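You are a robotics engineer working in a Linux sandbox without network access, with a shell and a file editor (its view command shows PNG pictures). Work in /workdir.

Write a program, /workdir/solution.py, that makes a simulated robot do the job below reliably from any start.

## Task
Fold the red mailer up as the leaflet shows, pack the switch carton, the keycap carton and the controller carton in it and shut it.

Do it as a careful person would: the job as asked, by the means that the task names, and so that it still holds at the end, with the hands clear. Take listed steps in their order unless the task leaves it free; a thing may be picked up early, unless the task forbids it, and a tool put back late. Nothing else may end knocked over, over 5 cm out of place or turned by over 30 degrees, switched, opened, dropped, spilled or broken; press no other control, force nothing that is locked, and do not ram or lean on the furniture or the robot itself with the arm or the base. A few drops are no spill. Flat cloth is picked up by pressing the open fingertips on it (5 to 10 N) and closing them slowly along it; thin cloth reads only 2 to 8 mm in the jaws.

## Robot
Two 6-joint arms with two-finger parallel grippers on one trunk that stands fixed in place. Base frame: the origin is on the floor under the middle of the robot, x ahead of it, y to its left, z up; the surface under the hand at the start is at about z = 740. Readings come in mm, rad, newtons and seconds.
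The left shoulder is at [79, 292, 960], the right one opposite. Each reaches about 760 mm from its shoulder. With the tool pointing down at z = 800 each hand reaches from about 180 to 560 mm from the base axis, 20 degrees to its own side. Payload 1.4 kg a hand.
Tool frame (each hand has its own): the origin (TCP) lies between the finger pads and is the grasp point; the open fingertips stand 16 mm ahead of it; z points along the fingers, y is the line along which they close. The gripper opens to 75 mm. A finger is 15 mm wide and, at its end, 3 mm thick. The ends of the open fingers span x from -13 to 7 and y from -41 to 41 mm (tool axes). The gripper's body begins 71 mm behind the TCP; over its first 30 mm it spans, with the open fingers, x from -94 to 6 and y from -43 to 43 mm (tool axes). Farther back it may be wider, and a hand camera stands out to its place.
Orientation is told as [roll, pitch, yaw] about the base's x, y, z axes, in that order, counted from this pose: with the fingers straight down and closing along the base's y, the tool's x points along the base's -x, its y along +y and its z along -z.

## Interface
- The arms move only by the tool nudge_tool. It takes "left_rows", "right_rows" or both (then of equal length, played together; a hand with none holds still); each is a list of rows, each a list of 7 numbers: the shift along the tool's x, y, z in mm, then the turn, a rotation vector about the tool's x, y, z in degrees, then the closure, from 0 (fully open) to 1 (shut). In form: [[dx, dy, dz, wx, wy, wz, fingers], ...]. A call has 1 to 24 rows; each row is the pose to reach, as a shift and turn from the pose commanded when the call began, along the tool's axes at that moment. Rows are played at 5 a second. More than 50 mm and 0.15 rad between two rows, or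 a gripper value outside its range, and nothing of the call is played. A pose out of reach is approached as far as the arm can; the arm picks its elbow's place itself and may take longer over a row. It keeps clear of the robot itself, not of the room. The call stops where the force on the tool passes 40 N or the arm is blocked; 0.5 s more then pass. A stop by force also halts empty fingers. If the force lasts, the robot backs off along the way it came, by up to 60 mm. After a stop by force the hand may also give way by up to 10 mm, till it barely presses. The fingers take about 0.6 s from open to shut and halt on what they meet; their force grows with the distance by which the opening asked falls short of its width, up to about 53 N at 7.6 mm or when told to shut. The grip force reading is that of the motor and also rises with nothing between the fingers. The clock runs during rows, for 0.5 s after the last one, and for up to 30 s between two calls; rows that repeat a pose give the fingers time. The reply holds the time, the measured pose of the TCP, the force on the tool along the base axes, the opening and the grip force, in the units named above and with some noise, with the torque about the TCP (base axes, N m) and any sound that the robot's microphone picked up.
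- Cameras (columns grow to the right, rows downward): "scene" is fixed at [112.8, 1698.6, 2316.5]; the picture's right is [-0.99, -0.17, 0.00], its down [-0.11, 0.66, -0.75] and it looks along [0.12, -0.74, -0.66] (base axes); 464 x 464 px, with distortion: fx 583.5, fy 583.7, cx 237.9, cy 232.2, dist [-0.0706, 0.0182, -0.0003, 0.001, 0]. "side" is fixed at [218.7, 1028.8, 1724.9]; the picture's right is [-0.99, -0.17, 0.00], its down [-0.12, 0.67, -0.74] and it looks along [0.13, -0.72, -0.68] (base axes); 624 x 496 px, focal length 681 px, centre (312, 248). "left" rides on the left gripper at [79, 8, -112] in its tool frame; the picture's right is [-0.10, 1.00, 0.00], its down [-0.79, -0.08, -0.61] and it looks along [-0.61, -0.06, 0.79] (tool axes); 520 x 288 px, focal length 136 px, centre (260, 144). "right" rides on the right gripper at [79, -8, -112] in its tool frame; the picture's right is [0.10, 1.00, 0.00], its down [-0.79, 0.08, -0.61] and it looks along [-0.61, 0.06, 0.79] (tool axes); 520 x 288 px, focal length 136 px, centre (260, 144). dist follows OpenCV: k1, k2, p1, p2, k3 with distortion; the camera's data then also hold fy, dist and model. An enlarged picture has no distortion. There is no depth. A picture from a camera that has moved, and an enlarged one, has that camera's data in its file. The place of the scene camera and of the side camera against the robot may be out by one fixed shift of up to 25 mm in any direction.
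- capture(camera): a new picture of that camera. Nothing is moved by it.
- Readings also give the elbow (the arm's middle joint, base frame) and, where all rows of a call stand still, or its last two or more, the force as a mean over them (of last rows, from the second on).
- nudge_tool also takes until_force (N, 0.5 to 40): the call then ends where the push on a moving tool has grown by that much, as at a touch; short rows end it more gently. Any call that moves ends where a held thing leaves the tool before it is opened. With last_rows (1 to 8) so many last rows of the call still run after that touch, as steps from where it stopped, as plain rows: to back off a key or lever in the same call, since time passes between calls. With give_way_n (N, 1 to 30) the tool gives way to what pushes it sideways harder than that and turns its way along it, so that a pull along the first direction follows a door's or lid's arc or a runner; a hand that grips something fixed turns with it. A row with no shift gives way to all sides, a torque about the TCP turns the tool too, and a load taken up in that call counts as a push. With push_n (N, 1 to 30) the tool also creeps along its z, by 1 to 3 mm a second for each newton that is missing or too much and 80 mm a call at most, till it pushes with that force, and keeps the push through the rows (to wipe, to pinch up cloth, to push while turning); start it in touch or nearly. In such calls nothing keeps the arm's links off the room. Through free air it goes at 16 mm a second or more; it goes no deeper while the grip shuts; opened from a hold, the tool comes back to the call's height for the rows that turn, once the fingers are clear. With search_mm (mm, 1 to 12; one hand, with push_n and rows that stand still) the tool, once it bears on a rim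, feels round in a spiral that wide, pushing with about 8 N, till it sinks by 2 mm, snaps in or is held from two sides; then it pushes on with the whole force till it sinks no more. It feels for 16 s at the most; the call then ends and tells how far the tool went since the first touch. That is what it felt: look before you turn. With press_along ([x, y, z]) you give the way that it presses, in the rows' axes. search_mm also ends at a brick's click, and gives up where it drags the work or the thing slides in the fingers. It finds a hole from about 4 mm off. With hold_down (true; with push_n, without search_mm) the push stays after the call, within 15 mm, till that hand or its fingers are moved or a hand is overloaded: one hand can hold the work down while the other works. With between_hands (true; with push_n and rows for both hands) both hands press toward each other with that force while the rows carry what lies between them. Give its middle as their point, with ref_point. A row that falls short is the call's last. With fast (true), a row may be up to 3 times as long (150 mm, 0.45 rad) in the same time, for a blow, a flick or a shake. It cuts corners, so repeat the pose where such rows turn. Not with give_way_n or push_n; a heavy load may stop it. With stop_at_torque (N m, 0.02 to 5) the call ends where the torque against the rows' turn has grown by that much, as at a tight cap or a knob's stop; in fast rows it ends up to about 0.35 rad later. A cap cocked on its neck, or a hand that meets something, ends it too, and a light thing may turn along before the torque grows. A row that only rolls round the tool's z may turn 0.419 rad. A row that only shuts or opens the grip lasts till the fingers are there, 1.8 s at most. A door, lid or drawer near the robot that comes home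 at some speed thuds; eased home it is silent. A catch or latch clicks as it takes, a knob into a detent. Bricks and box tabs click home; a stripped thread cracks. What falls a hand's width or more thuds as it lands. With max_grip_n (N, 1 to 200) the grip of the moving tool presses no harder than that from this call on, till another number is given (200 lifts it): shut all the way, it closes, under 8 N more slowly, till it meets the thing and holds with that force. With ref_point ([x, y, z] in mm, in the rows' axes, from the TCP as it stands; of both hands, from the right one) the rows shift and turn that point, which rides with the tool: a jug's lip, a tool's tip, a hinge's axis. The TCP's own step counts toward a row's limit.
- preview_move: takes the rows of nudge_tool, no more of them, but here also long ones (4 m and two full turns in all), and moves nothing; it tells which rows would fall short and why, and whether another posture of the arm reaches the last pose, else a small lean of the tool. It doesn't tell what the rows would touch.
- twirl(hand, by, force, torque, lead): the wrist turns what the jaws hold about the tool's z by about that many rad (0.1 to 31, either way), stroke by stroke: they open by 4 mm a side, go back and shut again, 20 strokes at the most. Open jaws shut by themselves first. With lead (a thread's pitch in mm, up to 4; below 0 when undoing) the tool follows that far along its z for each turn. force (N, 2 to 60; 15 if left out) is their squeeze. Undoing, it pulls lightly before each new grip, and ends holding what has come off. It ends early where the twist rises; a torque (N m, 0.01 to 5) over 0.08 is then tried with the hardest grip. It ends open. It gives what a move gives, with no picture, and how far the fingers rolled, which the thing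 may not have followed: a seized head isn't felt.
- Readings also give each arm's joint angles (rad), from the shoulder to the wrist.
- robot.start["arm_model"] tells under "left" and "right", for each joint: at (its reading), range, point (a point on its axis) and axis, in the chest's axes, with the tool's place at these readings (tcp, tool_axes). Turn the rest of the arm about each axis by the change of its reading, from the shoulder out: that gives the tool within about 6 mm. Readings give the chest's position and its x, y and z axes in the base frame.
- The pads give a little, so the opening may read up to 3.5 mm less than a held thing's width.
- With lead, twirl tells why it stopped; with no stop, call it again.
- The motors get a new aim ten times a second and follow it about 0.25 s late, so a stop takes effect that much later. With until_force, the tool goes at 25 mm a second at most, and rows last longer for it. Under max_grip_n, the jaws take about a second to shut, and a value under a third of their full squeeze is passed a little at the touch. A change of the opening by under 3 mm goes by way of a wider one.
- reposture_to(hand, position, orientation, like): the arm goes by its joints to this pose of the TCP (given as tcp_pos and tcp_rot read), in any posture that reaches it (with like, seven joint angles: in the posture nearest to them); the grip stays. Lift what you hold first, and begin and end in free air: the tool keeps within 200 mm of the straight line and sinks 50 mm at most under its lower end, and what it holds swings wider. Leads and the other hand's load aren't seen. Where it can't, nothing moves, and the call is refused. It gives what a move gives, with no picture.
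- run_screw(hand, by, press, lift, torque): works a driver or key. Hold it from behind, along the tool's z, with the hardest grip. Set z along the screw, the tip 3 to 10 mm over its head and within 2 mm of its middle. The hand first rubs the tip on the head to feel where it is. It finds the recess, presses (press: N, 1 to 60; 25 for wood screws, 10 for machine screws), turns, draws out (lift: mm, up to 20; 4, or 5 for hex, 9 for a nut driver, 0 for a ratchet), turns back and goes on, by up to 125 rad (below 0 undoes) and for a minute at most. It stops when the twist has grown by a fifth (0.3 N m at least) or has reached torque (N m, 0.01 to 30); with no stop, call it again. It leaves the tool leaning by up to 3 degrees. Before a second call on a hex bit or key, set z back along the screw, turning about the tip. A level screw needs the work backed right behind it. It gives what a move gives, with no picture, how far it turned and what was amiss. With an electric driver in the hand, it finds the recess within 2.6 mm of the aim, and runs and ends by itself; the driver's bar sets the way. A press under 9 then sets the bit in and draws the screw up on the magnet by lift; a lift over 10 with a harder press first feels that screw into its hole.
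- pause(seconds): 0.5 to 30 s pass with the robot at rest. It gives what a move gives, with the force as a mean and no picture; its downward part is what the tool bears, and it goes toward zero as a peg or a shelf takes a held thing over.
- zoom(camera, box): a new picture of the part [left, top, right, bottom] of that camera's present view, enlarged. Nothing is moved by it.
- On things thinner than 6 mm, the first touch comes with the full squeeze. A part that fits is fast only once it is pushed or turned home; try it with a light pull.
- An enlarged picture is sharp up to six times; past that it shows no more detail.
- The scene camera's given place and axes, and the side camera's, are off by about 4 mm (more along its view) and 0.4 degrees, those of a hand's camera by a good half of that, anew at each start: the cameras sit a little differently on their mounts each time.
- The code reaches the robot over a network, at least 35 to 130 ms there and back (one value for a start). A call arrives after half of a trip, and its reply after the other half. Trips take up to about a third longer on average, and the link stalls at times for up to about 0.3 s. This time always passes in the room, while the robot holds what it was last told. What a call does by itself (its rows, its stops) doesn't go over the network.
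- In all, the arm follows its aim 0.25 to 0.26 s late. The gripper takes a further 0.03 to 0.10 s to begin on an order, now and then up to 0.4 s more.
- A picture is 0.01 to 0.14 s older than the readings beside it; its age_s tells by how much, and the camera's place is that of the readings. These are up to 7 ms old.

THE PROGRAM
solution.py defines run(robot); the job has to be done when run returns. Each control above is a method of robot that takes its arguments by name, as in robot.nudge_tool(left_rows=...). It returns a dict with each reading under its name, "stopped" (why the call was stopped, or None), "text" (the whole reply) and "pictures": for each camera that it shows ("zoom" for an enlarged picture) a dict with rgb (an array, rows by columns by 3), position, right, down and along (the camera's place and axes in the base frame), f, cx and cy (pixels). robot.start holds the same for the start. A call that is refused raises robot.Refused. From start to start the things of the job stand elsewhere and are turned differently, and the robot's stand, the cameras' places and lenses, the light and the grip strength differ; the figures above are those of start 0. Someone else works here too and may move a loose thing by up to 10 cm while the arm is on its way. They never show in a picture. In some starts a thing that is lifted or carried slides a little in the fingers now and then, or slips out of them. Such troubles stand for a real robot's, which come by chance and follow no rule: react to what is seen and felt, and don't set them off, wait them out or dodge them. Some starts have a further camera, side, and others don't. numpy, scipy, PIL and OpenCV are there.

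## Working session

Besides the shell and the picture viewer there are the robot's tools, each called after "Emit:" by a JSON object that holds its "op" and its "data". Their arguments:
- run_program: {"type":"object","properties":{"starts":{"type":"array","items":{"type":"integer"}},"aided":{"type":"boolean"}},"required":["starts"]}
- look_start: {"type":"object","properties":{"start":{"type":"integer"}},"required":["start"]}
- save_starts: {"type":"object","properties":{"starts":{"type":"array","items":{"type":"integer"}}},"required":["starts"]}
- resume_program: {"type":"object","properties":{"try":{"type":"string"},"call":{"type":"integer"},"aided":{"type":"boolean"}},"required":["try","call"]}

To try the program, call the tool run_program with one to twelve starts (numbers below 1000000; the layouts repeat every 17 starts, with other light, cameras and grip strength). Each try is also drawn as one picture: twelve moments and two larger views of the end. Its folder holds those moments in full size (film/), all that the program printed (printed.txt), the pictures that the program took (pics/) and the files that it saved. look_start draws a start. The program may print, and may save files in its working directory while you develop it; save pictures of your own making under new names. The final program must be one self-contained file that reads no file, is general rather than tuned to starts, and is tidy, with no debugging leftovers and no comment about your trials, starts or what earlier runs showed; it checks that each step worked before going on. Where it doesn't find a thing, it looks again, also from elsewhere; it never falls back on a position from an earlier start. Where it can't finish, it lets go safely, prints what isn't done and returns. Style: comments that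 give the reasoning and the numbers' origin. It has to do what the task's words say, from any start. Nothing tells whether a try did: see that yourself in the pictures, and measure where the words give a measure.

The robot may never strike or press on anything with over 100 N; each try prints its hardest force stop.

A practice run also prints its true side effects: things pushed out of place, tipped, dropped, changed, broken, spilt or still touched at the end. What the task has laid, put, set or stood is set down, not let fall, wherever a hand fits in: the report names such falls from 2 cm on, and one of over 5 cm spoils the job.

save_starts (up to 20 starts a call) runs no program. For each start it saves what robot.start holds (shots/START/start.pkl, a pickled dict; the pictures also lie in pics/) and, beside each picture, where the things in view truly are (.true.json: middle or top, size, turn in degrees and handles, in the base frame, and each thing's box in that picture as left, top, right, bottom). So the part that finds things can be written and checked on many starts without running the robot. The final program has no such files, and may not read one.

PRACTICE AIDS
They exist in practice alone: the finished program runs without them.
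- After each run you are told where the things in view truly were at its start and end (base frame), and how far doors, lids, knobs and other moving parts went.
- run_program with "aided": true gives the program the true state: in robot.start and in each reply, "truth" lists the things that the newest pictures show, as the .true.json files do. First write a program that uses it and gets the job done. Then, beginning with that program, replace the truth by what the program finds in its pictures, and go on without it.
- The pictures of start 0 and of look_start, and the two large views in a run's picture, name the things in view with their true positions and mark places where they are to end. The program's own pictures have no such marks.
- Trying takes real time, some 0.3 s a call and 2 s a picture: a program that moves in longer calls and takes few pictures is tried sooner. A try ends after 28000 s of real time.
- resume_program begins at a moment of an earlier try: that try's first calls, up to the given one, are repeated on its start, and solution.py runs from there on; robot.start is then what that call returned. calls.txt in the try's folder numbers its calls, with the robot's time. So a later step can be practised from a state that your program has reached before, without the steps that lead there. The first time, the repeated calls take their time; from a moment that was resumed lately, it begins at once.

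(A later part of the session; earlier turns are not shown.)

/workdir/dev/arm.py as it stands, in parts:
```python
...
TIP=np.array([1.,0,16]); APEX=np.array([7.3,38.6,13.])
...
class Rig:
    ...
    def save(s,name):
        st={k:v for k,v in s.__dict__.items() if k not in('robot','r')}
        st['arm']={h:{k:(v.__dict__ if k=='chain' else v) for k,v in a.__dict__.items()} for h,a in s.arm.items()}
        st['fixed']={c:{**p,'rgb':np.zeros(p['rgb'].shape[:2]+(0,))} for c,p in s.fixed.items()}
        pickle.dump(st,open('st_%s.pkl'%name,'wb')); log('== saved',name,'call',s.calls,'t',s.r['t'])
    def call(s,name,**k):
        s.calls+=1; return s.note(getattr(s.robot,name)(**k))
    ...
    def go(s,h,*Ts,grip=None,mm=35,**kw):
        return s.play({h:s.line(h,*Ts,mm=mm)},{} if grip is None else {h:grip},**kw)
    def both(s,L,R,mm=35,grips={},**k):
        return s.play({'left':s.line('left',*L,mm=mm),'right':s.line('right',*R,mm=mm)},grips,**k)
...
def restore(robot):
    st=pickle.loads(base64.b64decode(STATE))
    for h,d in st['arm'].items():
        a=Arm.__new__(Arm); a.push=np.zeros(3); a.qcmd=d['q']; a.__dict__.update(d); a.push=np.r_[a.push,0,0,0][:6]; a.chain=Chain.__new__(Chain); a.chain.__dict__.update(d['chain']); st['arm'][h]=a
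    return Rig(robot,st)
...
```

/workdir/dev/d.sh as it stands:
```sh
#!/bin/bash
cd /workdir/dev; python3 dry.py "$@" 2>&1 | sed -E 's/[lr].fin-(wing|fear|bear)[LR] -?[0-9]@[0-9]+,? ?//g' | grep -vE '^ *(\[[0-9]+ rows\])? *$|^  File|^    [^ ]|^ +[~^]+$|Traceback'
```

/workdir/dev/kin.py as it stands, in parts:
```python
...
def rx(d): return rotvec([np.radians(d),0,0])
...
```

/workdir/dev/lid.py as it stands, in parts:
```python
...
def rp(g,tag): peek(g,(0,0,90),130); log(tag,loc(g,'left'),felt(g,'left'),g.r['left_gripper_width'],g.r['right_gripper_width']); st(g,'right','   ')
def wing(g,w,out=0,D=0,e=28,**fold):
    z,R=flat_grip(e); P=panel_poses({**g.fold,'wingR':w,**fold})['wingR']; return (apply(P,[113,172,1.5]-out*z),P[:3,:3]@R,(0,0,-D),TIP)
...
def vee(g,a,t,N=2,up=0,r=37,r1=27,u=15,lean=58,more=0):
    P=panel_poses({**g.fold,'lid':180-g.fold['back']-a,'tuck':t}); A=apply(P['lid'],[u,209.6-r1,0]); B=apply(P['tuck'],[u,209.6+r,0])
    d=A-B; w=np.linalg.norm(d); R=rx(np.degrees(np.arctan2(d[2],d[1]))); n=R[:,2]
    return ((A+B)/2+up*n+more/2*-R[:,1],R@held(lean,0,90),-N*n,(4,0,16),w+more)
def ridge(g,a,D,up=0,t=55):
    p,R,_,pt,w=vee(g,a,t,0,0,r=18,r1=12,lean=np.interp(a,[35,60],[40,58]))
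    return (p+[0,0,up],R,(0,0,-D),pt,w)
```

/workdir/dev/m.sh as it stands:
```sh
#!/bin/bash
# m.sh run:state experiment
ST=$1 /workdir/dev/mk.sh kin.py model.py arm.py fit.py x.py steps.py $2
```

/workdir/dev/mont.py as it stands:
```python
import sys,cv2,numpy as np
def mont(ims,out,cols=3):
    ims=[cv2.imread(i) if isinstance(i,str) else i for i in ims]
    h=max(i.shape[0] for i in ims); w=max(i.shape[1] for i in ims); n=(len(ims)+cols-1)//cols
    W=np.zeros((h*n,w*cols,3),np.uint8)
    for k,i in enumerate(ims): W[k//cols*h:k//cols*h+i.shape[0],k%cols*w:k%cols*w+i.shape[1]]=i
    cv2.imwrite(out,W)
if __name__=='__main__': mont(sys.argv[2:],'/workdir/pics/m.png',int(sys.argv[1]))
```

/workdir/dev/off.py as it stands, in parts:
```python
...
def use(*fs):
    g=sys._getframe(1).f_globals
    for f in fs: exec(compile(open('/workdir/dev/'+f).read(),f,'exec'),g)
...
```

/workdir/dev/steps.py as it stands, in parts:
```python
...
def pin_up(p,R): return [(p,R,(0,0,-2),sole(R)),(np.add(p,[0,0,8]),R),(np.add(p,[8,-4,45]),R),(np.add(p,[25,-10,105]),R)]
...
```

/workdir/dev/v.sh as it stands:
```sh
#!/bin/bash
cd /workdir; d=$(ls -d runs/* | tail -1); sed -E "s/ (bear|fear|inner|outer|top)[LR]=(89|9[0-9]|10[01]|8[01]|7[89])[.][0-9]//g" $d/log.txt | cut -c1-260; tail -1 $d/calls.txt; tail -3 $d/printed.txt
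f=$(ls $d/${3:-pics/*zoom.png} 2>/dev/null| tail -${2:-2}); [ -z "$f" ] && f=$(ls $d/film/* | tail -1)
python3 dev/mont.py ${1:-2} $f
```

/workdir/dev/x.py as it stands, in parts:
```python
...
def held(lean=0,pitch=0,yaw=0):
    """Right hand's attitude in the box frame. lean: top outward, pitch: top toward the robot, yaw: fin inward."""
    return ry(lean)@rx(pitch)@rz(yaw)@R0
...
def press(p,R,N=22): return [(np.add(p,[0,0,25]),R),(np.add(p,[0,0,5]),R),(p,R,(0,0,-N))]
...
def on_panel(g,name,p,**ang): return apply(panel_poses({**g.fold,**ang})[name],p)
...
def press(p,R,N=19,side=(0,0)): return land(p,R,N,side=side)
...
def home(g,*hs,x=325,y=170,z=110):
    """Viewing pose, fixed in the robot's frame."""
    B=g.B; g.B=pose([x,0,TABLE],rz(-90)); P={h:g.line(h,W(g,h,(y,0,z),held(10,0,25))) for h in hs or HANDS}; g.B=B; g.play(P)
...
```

Emit:
{"op": "resume_program", "data": {"try": "066_start3", "call": 258, "aided": true}}

```text
start 3: the program ran to its end; ended at 552 s after 15 calls; force stops 0; side effects: spares box lid is still touched; spares box flap is still touched; picture: runs/068_start3/film.png
truly, at the start (base frame, mm): red mailer middle [313.0, 25.0, 741.0], turned -89.0 degrees; switch carton middle [493.0, 246.0, 749.0], turned -125.0 degrees; red mailer inside top [317.0, 25.0, 743.0], turned -89.0 degrees; keycap carton middle [352.0, -318.0, 748.0], turned -103.0 degrees; controller carton middle [471.0, -212.0, 748.0], turned -173.0 degrees; red mailer right inner wall middle [317.0, -161.0, 741.0], turned to -0.0 degrees (shut 90.0, open 0.0); red mailer right wall top middle [316.0, -130.0, 741.0], turned to -0.0 degrees (shut 90.0, open 0.0); red mailer right outer wall middle [316.0, -97.0, 741.0], turned to -0.0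 degrees (shut 90.0, open 0.0); red mailer right back ear middle [394.0, -85.0, 741.0], turned to 0.0 degrees (shut 90.0, open 0.0); red mailer right front ear middle [236.0, -89.0, 741.0], turned to -0.0 degrees (shut 90.0, open 0.0); red mailer left front ear middle [231.0, 135.0, 741.0], turned to -0.0 degrees (shut 90.0, open 0.0); red mailer front wall middle [232.0, 23.0, 741.0], turned to 0.0 degrees (shut 90.0, open 0.0); red mailer right lid wing middle [475.0, -74.0, 741.0], turned to 0.0 degrees (shut 90.0, open 0.0); red mailer left outer wall middle [309.0, 147.0, 741.0], turned to -0.0 degrees (shut 90.0, open 0.0); red mailer left wall top middle [309.0, 180.0, 741.0], turned to -0.0 degrees (shut 90.0, open 0.0); red mailer left inner wall middle [308.0, 211.0, 741.0], turned to -0.0 degrees (shut 90.0, open 0.0)
truly, at the end (base frame, mm): red mailer middle [414.0, -2.0, 744.0], turned -92.0 degrees; switch carton middle [425.0, 371.0, 749.0], turned 180.0 degrees; red mailer inside top [417.0, -2.0, 745.0], turned -92.0 degrees; keycap carton middle [367.0, -370.0, 748.0], turned -180.0 degrees; controller carton middle [479.0, -371.0, 748.0], turned -180.0 degrees; red mailer tuck flap middle [408.0, -1.0, 864.0], turned to 142.9 degrees (shut 90.0, open 0.0); red mailer lid middle [436.0, -3.0, 847.0], turned to 26.4 degrees (shut 90.0, open 0.0); red mailer left lid wing middle [421.0, 83.0, 837.0], turned to 81.8 degrees (shut 90.0, open 0.0); red mailer left wall top middle [414.0, 89.0, 802.0], turned to 81.1 degrees (shut 90.0, open 0.0); red mailer back wall middle [463.0, -4.0, 775.0], turned to 91.3 degrees (shut 90.0, open 0.0); red mailer front wall middle [361.0, 0.0, 770.0], turned to 91.0 degrees (shut 90.0, open 0.0); red mailer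 right lid wing middle [415.0, -87.0, 837.0], turned to 81.8 degrees (shut 90.0, open 0.0); red mailer left inner wall middle [415.0, 85.0, 774.0], turned to 98.1 degrees (shut 90.0, open 0.0); red mailer left outer wall middle [416.0, 92.0, 773.0], turned to 89.6 degrees (shut 90.0, open 0.0); red mailer right wall top middle [408.0, -92.0, 802.0], turned to 81.0 degrees (shut 90.0, open 0.0); red mailer right outer wall middle [409.0, -95.0, 773.0], turned to 89.6 degrees (shut 90.0, open 0.0)
truly, parts that move: red mailer right inner wall turns from 90 (shut) to 0 (open) degrees: -0 at the start, -0 to 98.7 on the way, 98.3 at the end; red mailer right wall top turns from 90 (shut) to 0 (open) degrees: -0 at the start, -0 to 81 on the way, 81 at the end; red mailer right outer wall turns from 90 (shut) to 0 (open) degrees: -0 at the start, -0 to 89.6 on the way, 89.6 at the end; red mailer right back ear turns from 90 (shut) to 0 (open) degrees: 0 at the start, 0 to 0 on the way, 0 at the end; red mailer right front ear turns from 90 (shut) to 0 (open) degrees: -0 at the start, -0 to 89.5 on the way, 89.5 at the end; red mailer left front ear turns from 90 (shut) to 0 (open) degrees: -0 at the start, -0 to -0 on the way, -0 at the end; red mailer front wall turns from 90 (shut) to 0 (open) degrees: 0 at the start, 0 to 91 on the way, 91 at the end; red mailer right lid wing turns from 90 (shut) to 0 (open) degrees: 0 at the start, 0 to 89.8 on the way, 81.8 at the end
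```

```bash
cd /workdir; dev/v.sh 3 3
```

```text
vee [12.2, -3.6, 146.9] [-0.5, -0.4, -3.9] 53.9 2.8
    [83.2, -10.1, 91.3] F [-0.2, 0.3, -3.6] back=91.3 front=91.0 wingL=84.9 lid=27.8 wingR=89.6 tuck=46.9 | 428 -5 741 y-94 t0
alone [13.5, -4.4, 143.4] [-0.6, -0.4, -3.1] 53.9 13.8
    [189.9, -70.8, 109.3] F [0.1, -0.1, 0.5] back=91.3 front=91.0 wingL=81.3 lid=25.0 wingR=81.3 tuck=59.6 | 426 0 741 y-93 t0
== saved alone call 263 t 543.3
90 [12.7, -5.6, 132.4] [-0.2, 0.3, -3.8] 46.6 13.8
    [190.2, -69.9, 109.8] F [0.0, 0.1, 0.1] back=91.3 front=91.0 wingL=81.5 lid=25.4 wingR=81.4 tuck=91.6 | 425 0 741 y-93 t0
118 [13.8, -0.9, 128.3] [-1.2, 1.1, -5.5] 36.0 13.8
    [190.2, -69.9, 109.8] F [0.0, 0.1, 0.1] back=91.3 front=91.0 wingL=81.2 lid=24.7 wingR=81.2 tuck=113.9 | 425 0 741 y-93 t0
== saved vee call 267 t 547.8
50 [12.2, -2.4, 118.7] [-0.8, 0.2, -6.4] 36.1 13.8
    [190.2, -69.9, 109.8] F [0.0, 0.1, 0.1] back=91.3 front=91.0 wingL=81.6 lid=25.9 wingR=81.6 tuck=127.0 | 425 0 741 y-93 t0
32 [10.1, -2.3, 113.6] [-2.2, 0.3, -6.9] 36.2 13.8
    [190.2, -69.9, 109.8] F [0.0, 0.1, 0.1] back=91.3 front=91.0 wingL=81.7 lid=26.2 wingR=81.7 tuck=140.9 | 425 0 742 y-93 t1
22 [7.3, -6.6, 104.1] [-1.1, -0.7, -5.7] 40.3 13.8
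    [190.2, -69.9, 109.8] F [0.0, 0.1, 0.1] back=91.3 front=91.0 wingL=81.8 lid=26.4 wingR=81.8 tuck=142.9 | 414 -2 744 y-92 t2
== saved in call 273 t 552.2
273 552.3 s zoom
```

View /workdir/pics/m.png

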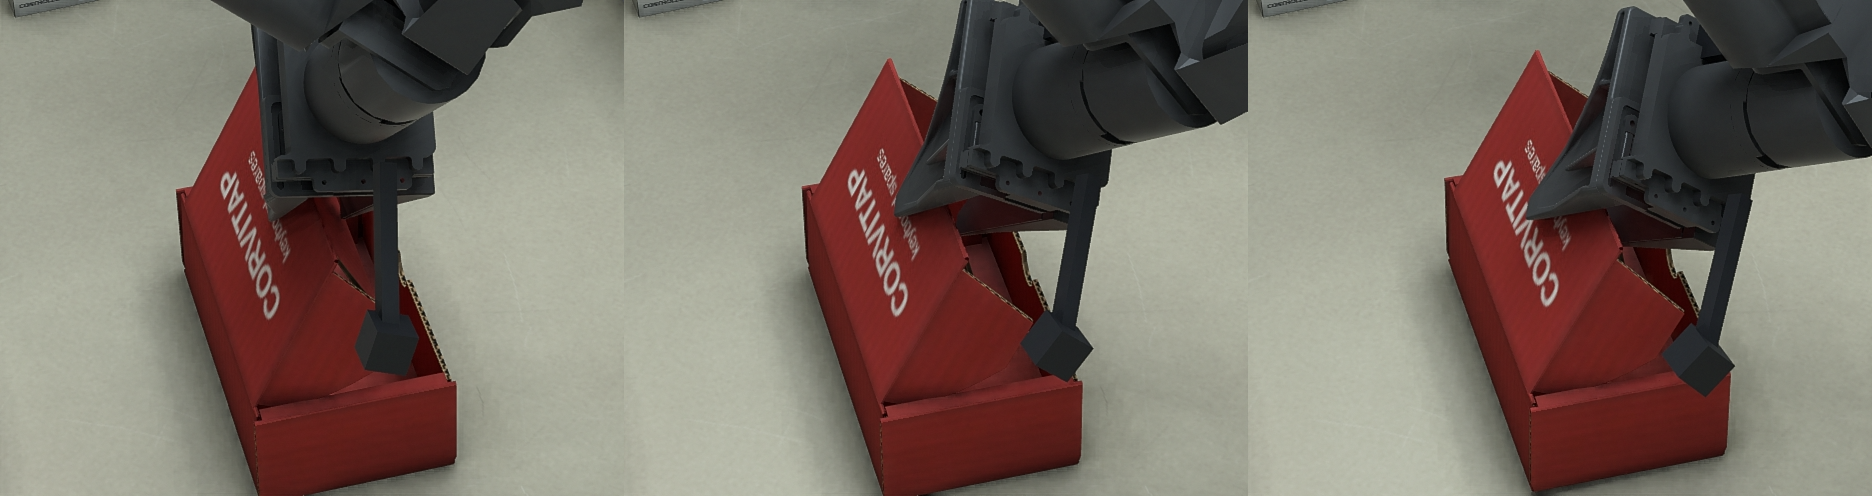

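```bash
cd /workdir/dev; cat > e27.py <<'E'
def run(robot):
    g=restore(robot); g.fold.update(back=90,lid=28); h='left'
    def C(out):
        p,R,_,pt=wing(g,91,out,0,48,back=89,lid=37); return (p,R,O,pt)
    def V(a,t,up=0,more=0,N1=1.2):
        r=np.interp(t,[55,118],[40,33]); p,R,_,pt,w=vee(g,a,t,0,0,r=r,r1=np.interp(t,[50,110],[25,31]),u=5,lean=np.interp(t/2-a,[-30,10],[58,40]),more=more)
        N2=163*np.clip((t-52)/41,0,1)/r; e=np.radians(t-a); b=np.radians(a)
        return (p+[0,0,up],R,(0,N2*np.sin(e)-N1*np.sin(b),-N2*np.cos(e)-N1*np.cos(b)),pt,w)
    go(g,h,(*C(0),14),C(25),C(60)); 
    go(g,h,((170,-70,150),held(45,35,50),O,TIP,28),ridge(g,55,0,45,80),ridge(g,60,0,18),ridge(g,60,0,6),ridge(g,60,1),ridge(g,60,3.5)); rp(g,'ridge')
    go(g,'right',(*C(0),14),C(25),C(55),max_grip_n=200)
    pin=((90,-20,62),held(22,12,0))
    both(g,h,[ridge(g,58,6),ridge(g,54,5),ridge(g,48,3.5),ridge(g,42,3)],[((150,-60,130),held(15,50,5),O,TIP,0),((110,-30,105),pin[1])]); g.fold['lid']=48; rp(g,42)
    go(g,'right',*press(*pin,20)); rp(g,'pinned'); g.save('pinned')
    go(g,h,V(45,55,5,-20,0),V(45,55,2)); rp(g,'wide')
    go(g,h,V(45,55),V(45,65),V(45,80),V(45,95)); rp(g,95)
    go(g,h,V(45,107),V(45,118)); rp(g,118); g.save('vee')
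    go(g,h,V(40,118,N1=2.5),V(35,118,N1=2.5),V(31,118,N1=2.5)); rp(g,31)
    go(g,h,V(27,116,N1=2.5),V(22,112,N1=2.5)); rp(g,22); g.save('in')
E
./d.sh 66:carried side.py lid.py e27.py; ./m.sh 66:carried "side.py lid.py e27.py"
```

```text
   [4 rows] l.fin-tuck 3@1
   [24 rows] l.fin-lid 3@22
   [4 rows] r.fin-tuck 3@1
   [12 rows] l.fin-lid -1@4, l.fin-tuck -1@4
save pinned t+ 13.100000000000001
   [7 rows] l.fin-tuck -1@4
   [3 rows] l.fin-tuck -1@1
save vee t+ 17.400000000000006
   [3 rows] l.fin-lid -1@2, l.fin-tuck -1@2
   [2 rows] l.fin-lid -1@0, l.fin-tuck -1@0, l.rail-tuck 4@1
save in t+ 19.400000000000006
```

Emit:
{"op": "resume_program", "data": {"try": "066_start3", "call": 258, "aided": true}}

```text
start 3: the program ran to its end; ended at 556 s after 18 calls; force stops 0; side effects: spares box lid is still touched; spares box flap is still touched; spares box right roll is still touched; picture: runs/069_start3/film.png
truly, at the start (base frame, mm): red mailer middle [313.0, 25.0, 741.0], turned -89.0 degrees; switch carton middle [493.0, 246.0, 749.0], turned -125.0 degrees; red mailer inside top [317.0, 25.0, 743.0], turned -89.0 degrees; keycap carton middle [352.0, -318.0, 748.0], turned -103.0 degrees; controller carton middle [471.0, -212.0, 748.0], turned -173.0 degrees; red mailer right inner wall middle [317.0, -161.0, 741.0], turned to -0.0 degrees (shut 90.0, open 0.0); red mailer right wall top middle [316.0, -130.0, 741.0], turned to -0.0 degrees (shut 90.0, open 0.0); red mailer right outer wall middle [316.0, -97.0, 741.0], turned to -0.0 degrees (shut 90.0, open 0.0); red mailer right back ear middle [394.0, -85.0, 741.0], turned to 0.0 degrees (shut 90.0, open 0.0); red mailer right front ear middle [236.0, -89.0,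 741.0], turned to -0.0 degrees (shut 90.0, open 0.0); red mailer left front ear middle [231.0, 135.0, 741.0], turned to -0.0 degrees (shut 90.0, open 0.0); red mailer front wall middle [232.0, 23.0, 741.0], turned to 0.0 degrees (shut 90.0, open 0.0); red mailer right lid wing middle [475.0, -74.0, 741.0], turned to 0.0 degrees (shut 90.0, open 0.0); red mailer left outer wall middle [309.0, 147.0, 741.0], turned to -0.0 degrees (shut 90.0, open 0.0); red mailer left wall top middle [309.0, 180.0, 741.0], turned to -0.0 degrees (shut 90.0, open 0.0); red mailer left inner wall middle [308.0, 211.0, 741.0], turned to -0.0 degrees (shut 90.0, open 0.0)
truly, at the end (base frame, mm): red mailer middle [428.0, -5.0, 741.0], turned -94.0 degrees; switch carton middle [425.0, 371.0, 749.0], turned 180.0 degrees; red mailer inside top [432.0, -5.0, 743.0], turned -94.0 degrees; keycap carton middle [367.0, -370.0, 748.0], turned -180.0 degrees; controller carton middle [479.0, -371.0, 748.0], turned -180.0 degrees; red mailer tuck flap middle [405.0, -3.0, 840.0], turned to 132.2 degrees (shut 90.0, open 0.0); red mailer right lid wing middle [421.0, -88.0, 817.0], turned to 87.8 degrees (shut 90.0, open 0.0); red mailer right wall top middle [422.0, -95.0, 800.0], turned to 80.6 degrees (shut 90.0, open 0.0); red mailer lid middle [442.0, -6.0, 833.0], turned to 47.4 degrees (shut 90.0, open 0.0); red mailer right outer wall middle [422.0, -98.0, 771.0], turned to 89.6 degrees (shut 90.0, open 0.0); red mailer front wall middle [378.0, -1.0, 770.0], turned to 91.0 degrees (shut 90.0, open 0.0); red mailer left lid wing middle [434.0, 78.0, 817.0], turned to 87.8 degrees (shut 90.0, open 0.0); red mailer left wall top middle [435.0, 85.0, 800.0], turned to 78.6 degrees (shut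 90.0, open 0.0); red mailer back wall middle [479.0, -9.0, 771.0], turned to 90.8 degrees (shut 90.0, open 0.0); red mailer left inner wall middle [435.0, 81.0, 773.0], turned to 100.6 degrees (shut 90.0, open 0.0); red mailer left outer wall middle [435.0, 88.0, 771.0], turned to 89.6 degrees (shut 90.0, open 0.0)
truly, parts that move: red mailer right inner wall turns from 90 (shut) to 0 (open) degrees: -0 at the start, -0 to -0 on the way, -0 at the end; red mailer right wall top turns from 90 (shut) to 0 (open) degrees: -0 at the start, -0 to 80.6 on the way, 80.6 at the end; red mailer right outer wall turns from 90 (shut) to 0 (open) degrees: -0 at the start, -0 to 89.6 on the way, 89.6 at the end; red mailer right back ear turns from 90 (shut) to 0 (open) degrees: 0 at the start, 0 to 0 on the way, 0 at the end; red mailer right front ear turns from 90 (shut) to 0 (open) degrees: -0 at the start, -0 to 89.5 on the way, 89.5 at the end; red mailer left front ear turns from 90 (shut) to 0 (open) degrees: -0 at the start, -0 to -0 on the way, -0 at the end; red mailer front wall turns from 90 (shut) to 0 (open) degrees: 0 at the start, 0 to 91 on the way, 91 at the end; red mailer right lid wing turns from 90 (shut) to 0 (open) degrees: 0 at the start, 0 to 89.8 on the way, 87.8 at the end
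```

```bash
cd /workdir; dev/v.sh 3 3
```

```text
ridge [11.8, 1.6, 149.1] [0.0, -0.6, -4.1] 28.2 2.8
    [83.2, -10.1, 91.3] F [-0.2, 0.3, -3.6] back=91.3 front=91.0 wingL=84.9 lid=27.8 wingR=89.7 tuck=47.0 | 428 -5 741 y-94 t0
42 [12.9, -24.4, 125.6] [-0.2, -0.0, -3.5] 28.1 0.0
    [110.6, -30.8, 104.5] F [-0.1, 0.1, 0.1] front=91.0 wingL=87.7 lid=45.3 wingR=87.7 tuck=63.4 | 428 -5 741 y-94 t0
pinned [12.1, -25.0, 125.5] [-0.1, 0.0, -3.4] 28.1 0.0
    [93.6, -19.1, 60.0] F [-0.4, 0.2, -19.5] back=91.3 front=91.0 wingL=87.7 lid=45.5 wingR=87.8 tuck=62.3 | 428 -5 741 y-94 t0
== saved pinned call 266 t 547.5
wide [1.5, -29.5, 124.9] [0.5, -0.8, -1.2] 59.8 0.0
    [92.5, -19.6, 60.0] F [-0.3, 0.3, -19.4] back=91.3 front=91.0 wingL=87.7 lid=42.4 wingR=87.7 tuck=57.0 | 428 -5 741 y-94 t0
95 [4.9, -22.7, 106.2] [0.1, 2.9, -3.4] 47.4 0.0
    [92.3, -19.2, 60.1] F [-0.3, 0.2, -19.3] back=91.3 front=91.0 wingL=87.8 lid=48.7 wingR=87.9 tuck=90.1 | 428 -5 741 y-94 t0
118 [4.7, -15.7, 105.5] [-0.8, 4.6, -3.1] 35.1 0.0
    [92.3, -19.2, 60.1] F [-0.3, 0.2, -19.3] back=90.8 front=91.0 wingL=87.8 lid=48.1 wingR=87.8 tuck=114.2 | 428 -5 741 y-94 t0
== saved vee call 272 t 553.1
31 [3.7, -15.4, 98.1] [-1.9, 5.0, -5.2] 35.3 0.0
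    [92.3, -19.2, 60.1] F [-0.3, 0.2, -19.3] back=90.8 front=91.0 wingL=87.8 lid=49.3 wingR=87.9 tuck=124.9 | 428 -5 741 y-94 t0
22 [2.1, -11.9, 91.9] [0.2, 1.1, -2.1] 38.7 0.0
    [92.3, -19.2, 60.1] F [-0.3, 0.2, -19.3] back=90.8 front=91.0 wingL=87.8 lid=47.4 wingR=87.8 tuck=132.2 | 428 -5 741 y-94 t0
== saved in call 276 t 556.2
276 556.4 s zoom
```

View /workdir/pics/m.png

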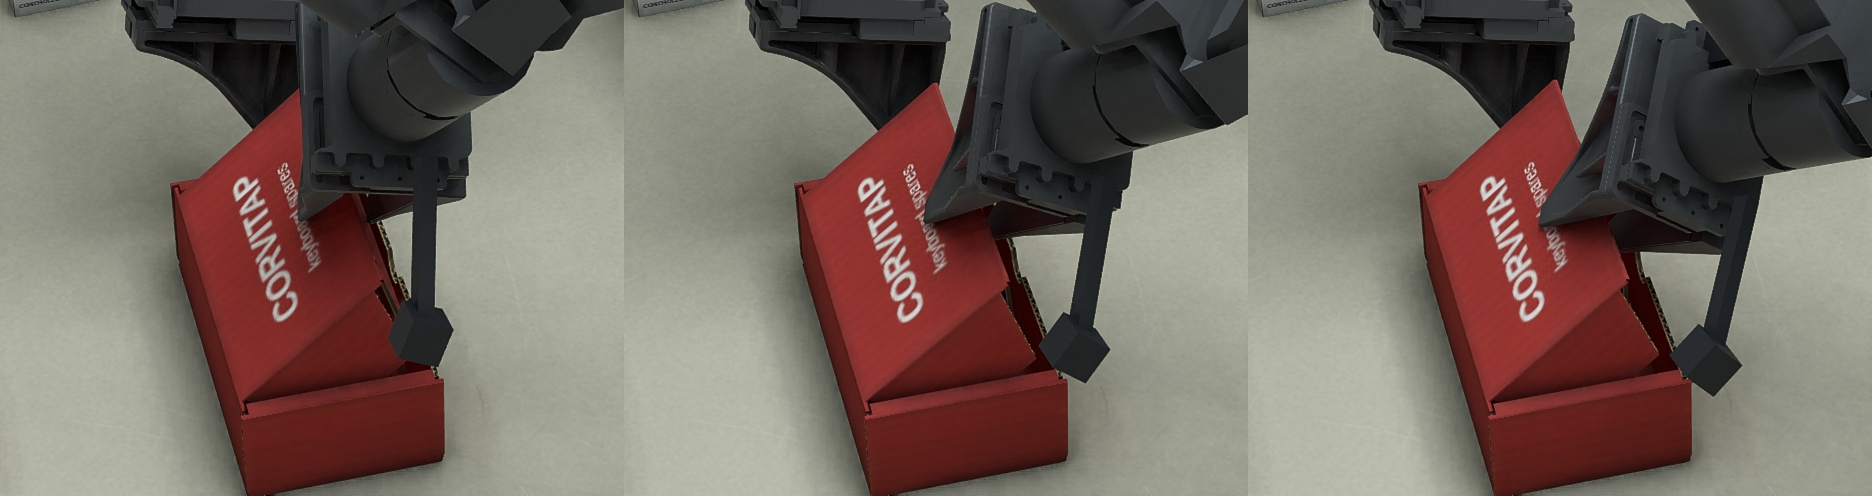

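```bash
cd /workdir/dev; cat > e27.py <<'E'
def run(robot):
    g=restore(robot); h='left'; pin=((90,-20,62),held(22,12,0))
    def V(a,t,up=0,more=0,M=170):
        r=np.interp(t,[55,118],[40,33]); r1=np.interp(t,[50,110],[25,31])
        p,R,_,pt,w=vee(g,a,t,0,0,r=r,r1=r1,u=5,lean=np.interp(t/2-a,[-30,10],[58,40]),more=more)
        N2=163*np.clip((t-52)/41,0,1)/r; e=np.radians(t-a); b=np.radians(a); N1=max(0,M-N2*(r+99.6*np.cos(np.radians(t))))/(99.6-r1)
        return (p+[0,0,up],R,(0,N2*np.sin(e)-N1*np.sin(b),-N2*np.cos(e)-N1*np.cos(b)),pt,w)
    def S(a,pitch,w,N,up=0):
        b=np.radians(a); return (on_panel(g,'lid',(5,209.6-31,0),lid=90-a)+[0,0,up],rx(pitch)@held(40,0,90),(0,-N*np.sin(b),-N*np.cos(b)),(4,w/2,16),w)
    go(g,h,V(45,55,5,-20,0),V(45,55,2,M=60),V(45,55,M=100),V(45,65),V(45,80),V(45,95),V(45,107),V(45,118)); rp(g,118); g.save('vee')
    go(g,h,V(40,118,M=260),V(35,118,M=260),V(31,118,M=260)); rp(g,31)
    go(g,h,V(27,116,M=260),V(22,112,M=260)); rp(g,22); g.save('in')
    go(g,h,S(21,20,48,4),S(19,5,60,5)); rp(g,'open')
    go(g,h,S(10,3,60,7),S(0,0,60,8),S(-2,0,60,9)); rp(g,'shut'); g.call('pause',seconds=3)
    go(g,h,S(0,0,60,0),S(0,0,60,0,15),S(0,0,60,0,50)); go(g,'right',*pin_up(*pin)); home(g); rp(g,'free'); g.call('pause',seconds=10); rp(g,'free')
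E
./d.sh 69:pinned side.py lid.py e27.py; ./m.sh 69:pinned "side.py lid.py e27.py"; python3 - <<'E'
import sys; sys.path.insert(0,'/workdir/dev')
from off import *
use('kin.py','model.py','arm.py','fit.py','x.py')
print(held(0,0,90))
E
```

```text
   [13 rows] l.fin-tuck -1@11
save vee t+ 3.1
   [3 rows] l.fin-lid -1@2, l.fin-tuck -1@2
   [2 rows] l.fin-lid -1@0, l.fin-tuck -1@0, l.rail-tuck 4@1
save in t+ 5.1000000000000005
   [7 rows] l.fin-lid -1@5, l.fin-tuck -1@0, l.rail-tuck 3@0
   [3 rows] l.fin-lid -1@2, l.fin-tuck -1@0, l.rail-lid 1@2, l.rail-tuck -1@2
   [4 rows] l.fin-lid -1@3, l.fin-tuck -1@0, l.rail-lid 2@0, l.rail-tuck -1@0
   [12 rows] l.fin-tuck -1@0
[[ 1.000000e+00 -6.123234e-17  0.000000e+00]
 [-6.123234e-17 -1.000000e+00  0.000000e+00]
 [ 0.000000e+00  0.000000e+00 -1.000000e+00]]
```

```bash
cd /workdir/dev; sed -i 's|(4,w/2,16),w)|(4,-w/2,16),w)|' e27.py; ./d.sh 69:pinned side.py lid.py e27.py | grep -E 'LINK|STRAIN|CMD|unreach|hands|j[0-9]'; ./m.sh 69:pinned "side.py lid.py e27.py"
```

```text
(no output)
```

Emit:
{"op": "resume_program", "data": {"try": "069_start3", "call": 266, "aided": true}}

```text
start 3: the program ran to its end; ended at 580 s after 17 calls; force stops 0; side effects: none; picture: runs/070_start3/film.png
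truly, at the start (base frame, mm): red mailer middle [313.0, 25.0, 741.0], turned -89.0 degrees; switch carton middle [493.0, 246.0, 749.0], turned -125.0 degrees; red mailer inside top [317.0, 25.0, 743.0], turned -89.0 degrees; keycap carton middle [352.0, -318.0, 748.0], turned -103.0 degrees; controller carton middle [471.0, -212.0, 748.0], turned -173.0 degrees; red mailer right inner wall middle [317.0, -161.0, 741.0], turned to -0.0 degrees (shut 90.0, open 0.0); red mailer right wall top middle [316.0, -130.0, 741.0], turned to -0.0 degrees (shut 90.0, open 0.0); red mailer right outer wall middle [316.0, -97.0, 741.0], turned to -0.0 degrees (shut 90.0, open 0.0); red mailer right back ear middle [394.0, -85.0, 741.0], turned to 0.0 degrees (shut 90.0, open 0.0); red mailer right front ear middle [236.0, -89.0, 741.0], turned to -0.0 degrees (shut 90.0, open 0.0); red mailer left front ear middle [231.0, 135.0, 741.0], turned to -0.0 degrees (shut 90.0, open 0.0); red mailer front wall middle [232.0, 23.0, 741.0], turned to 0.0 degrees (shut 90.0, open 0.0); red mailer right lid wing middle [475.0, -74.0, 741.0], turned to 0.0 degrees (shut 90.0, open 0.0); red mailer left outer wall middle [309.0, 147.0, 741.0], turned to -0.0 degrees (shut 90.0, open 0.0); red mailer left wall top middle [309.0, 180.0, 741.0], turned to -0.0 degrees (shut 90.0, open 0.0); red mailer left inner wall middle [308.0, 211.0, 741.0], turned to -0.0 degrees (shut 90.0, open 0.0)
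truly, at the end (base frame, mm): red mailer middle [428.0, -5.0, 741.0], turned -94.0 degrees; switch carton middle [425.0, 371.0, 749.0], turned 180.0 degrees; red mailer inside top [432.0, -5.0, 743.0], turned -94.0 degrees; keycap carton middle [367.0, -370.0, 748.0], turned -180.0 degrees; controller carton middle [479.0, -371.0, 748.0], turned -180.0 degrees; red mailer right wall top middle [422.0, -94.0, 800.0], turned to 83.3 degrees (shut 90.0, open 0.0); red mailer right outer wall middle [421.0, -98.0, 771.0], turned to 89.6 degrees (shut 90.0, open 0.0); red mailer left wall top middle [435.0, 85.0, 800.0], turned to 78.6 degrees (shut 90.0, open 0.0); red mailer right inner wall middle [422.0, -91.0, 772.0], turned to 97.1 degrees (shut 90.0, open 0.0); red mailer right lid wing middle [423.0, -87.0, 776.0], turned to 87.7 degrees (shut 90.0, open 0.0); red mailer left outer wall middle [435.0, 89.0, 771.0], turned to 89.6 degrees (shut 90.0, open 0.0); red mailer left inner wall middle [434.0, 82.0, 773.0], turned to 100.6 degrees (shut 90.0, open 0.0); red mailer left lid wing middle [435.0, 78.0, 776.0], turned to 88.9 degrees (shut 90.0, open 0.0); red mailer front wall middle [376.0, -1.0, 770.0], turned to 89.0 degrees (shut 90.0, open 0.0); red mailer tuck flap middle [379.0, -1.0, 769.0], turned to 88.2 degrees (shut 90.0, open 0.0); red mailer lid middle [428.0, -5.0, 797.0], turned to 91.4 degrees (shut 90.0, open 0.0)
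truly, parts that move: red mailer right inner wall turns from 90 (shut) to 0 (open) degrees: -0 at the start, -0 to 98.5 on the way, 97.1 at the end; red mailer right wall top turns from 90 (shut) to 0 (open) degrees: -0 at the start, -0 to 83.3 on the way, 83.3 at the end; red mailer right outer wall turns from 90 (shut) to 0 (open) degrees: -0 at the start, -0 to 90 on the way, 89.6 at the end; red mailer right back ear turns from 90 (shut) to 0 (open) degrees: 0 at the start, 0 to 0 on the way, 0 at the end; red mailer right front ear turns from 90 (shut) to 0 (open) degrees: -0 at the start, -0 to 89.5 on the way, 89.4 at the end; red mailer left front ear turns from 90 (shut) to 0 (open) degrees: -0 at the start, -0 to -0 on the way, -0 at the end; red mailer front wall turns from 90 (shut) to 0 (open) degrees: 0 at the start, 0 to 91 on the way, 89 at the end; red mailer right lid wing turns from 90 (shut) to 0 (open) degrees: 0 at the start, 0 to 89.8 on the way, 87.7 at the end
```

```bash
cd /workdir; dev/v.sh 3 6
```

```text
118 [3.8, -18.3, 103.6] [-0.4, 2.8, -4.1] 33.5 0.0
    [92.3, -19.2, 60.1] F [-0.3, 0.2, -19.3] back=91.3 front=91.0 wingL=87.9 lid=49.3 wingR=87.9 tuck=115.1 | 428 -5 741 y-94 t0
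== saved vee call 268 t 551.2
31 [4.2, -25.1, 87.1] [-1.0, 3.7, -5.1] 33.5 0.0
    [92.3, -19.2, 60.1] F [-0.3, 0.2, -19.3] front=91.0 wingL=88.2 lid=60.0 wingR=88.2 tuck=114.8 | 428 -5 741 y-94 t0
22 [5.9, -27.2, 75.0] [-0.0, 2.7, -3.2] 39.2 0.0
    [92.3, -19.2, 60.1] F [-0.3, 0.2, -19.3] front=91.0 wingL=88.4 lid=67.2 wingR=88.4 tuck=114.7 | 428 -5 741 y-94 t0
== saved in call 272 t 554.5
open [4.5, -47.9, 76.7] [0.8, -2.4, -2.6] 59.9 0.0
    [92.3, -19.2, 60.1] F [-0.3, 0.2, -19.3] front=90.9 wingL=88.6 lid=75.9 wingR=88.1 topR=82.7 tuck=101.5 | 428 -5 741 y-94 t0
shut [7.1, -50.9, 60.5] [-1.3, -0.2, -10.1] 59.6 0.0
    [92.3, -19.2, 60.1] F [-0.3, 0.2, -19.3] front=89.1 wingL=88.9 lid=91.4 wingR=87.7 topR=83.3 tuck=88.1 | 428 -5 741 y-94 t0
free [168.7, -117.6, 110.8] [-0.0, -0.1, -0.3] 59.5 0.0
    [171.7, -99.0, 109.2] F [0.0, 0.2, 0.5] front=89.0 wingL=88.9 wingR=87.7 topR=83.3 tuck=88.2 | 428 -5 741 y-94 t0
free [169.6, -118.8, 109.8] [-0.1, 0.0, 0.2] 59.5 0.0
    [171.7, -99.0, 109.2] F [0.0, 0.2, 0.5] front=89.0 wingL=88.9 wingR=87.7 topR=83.3 tuck=88.2 | 428 -5 741 y-94 t0
283 580.0 s zoom
```

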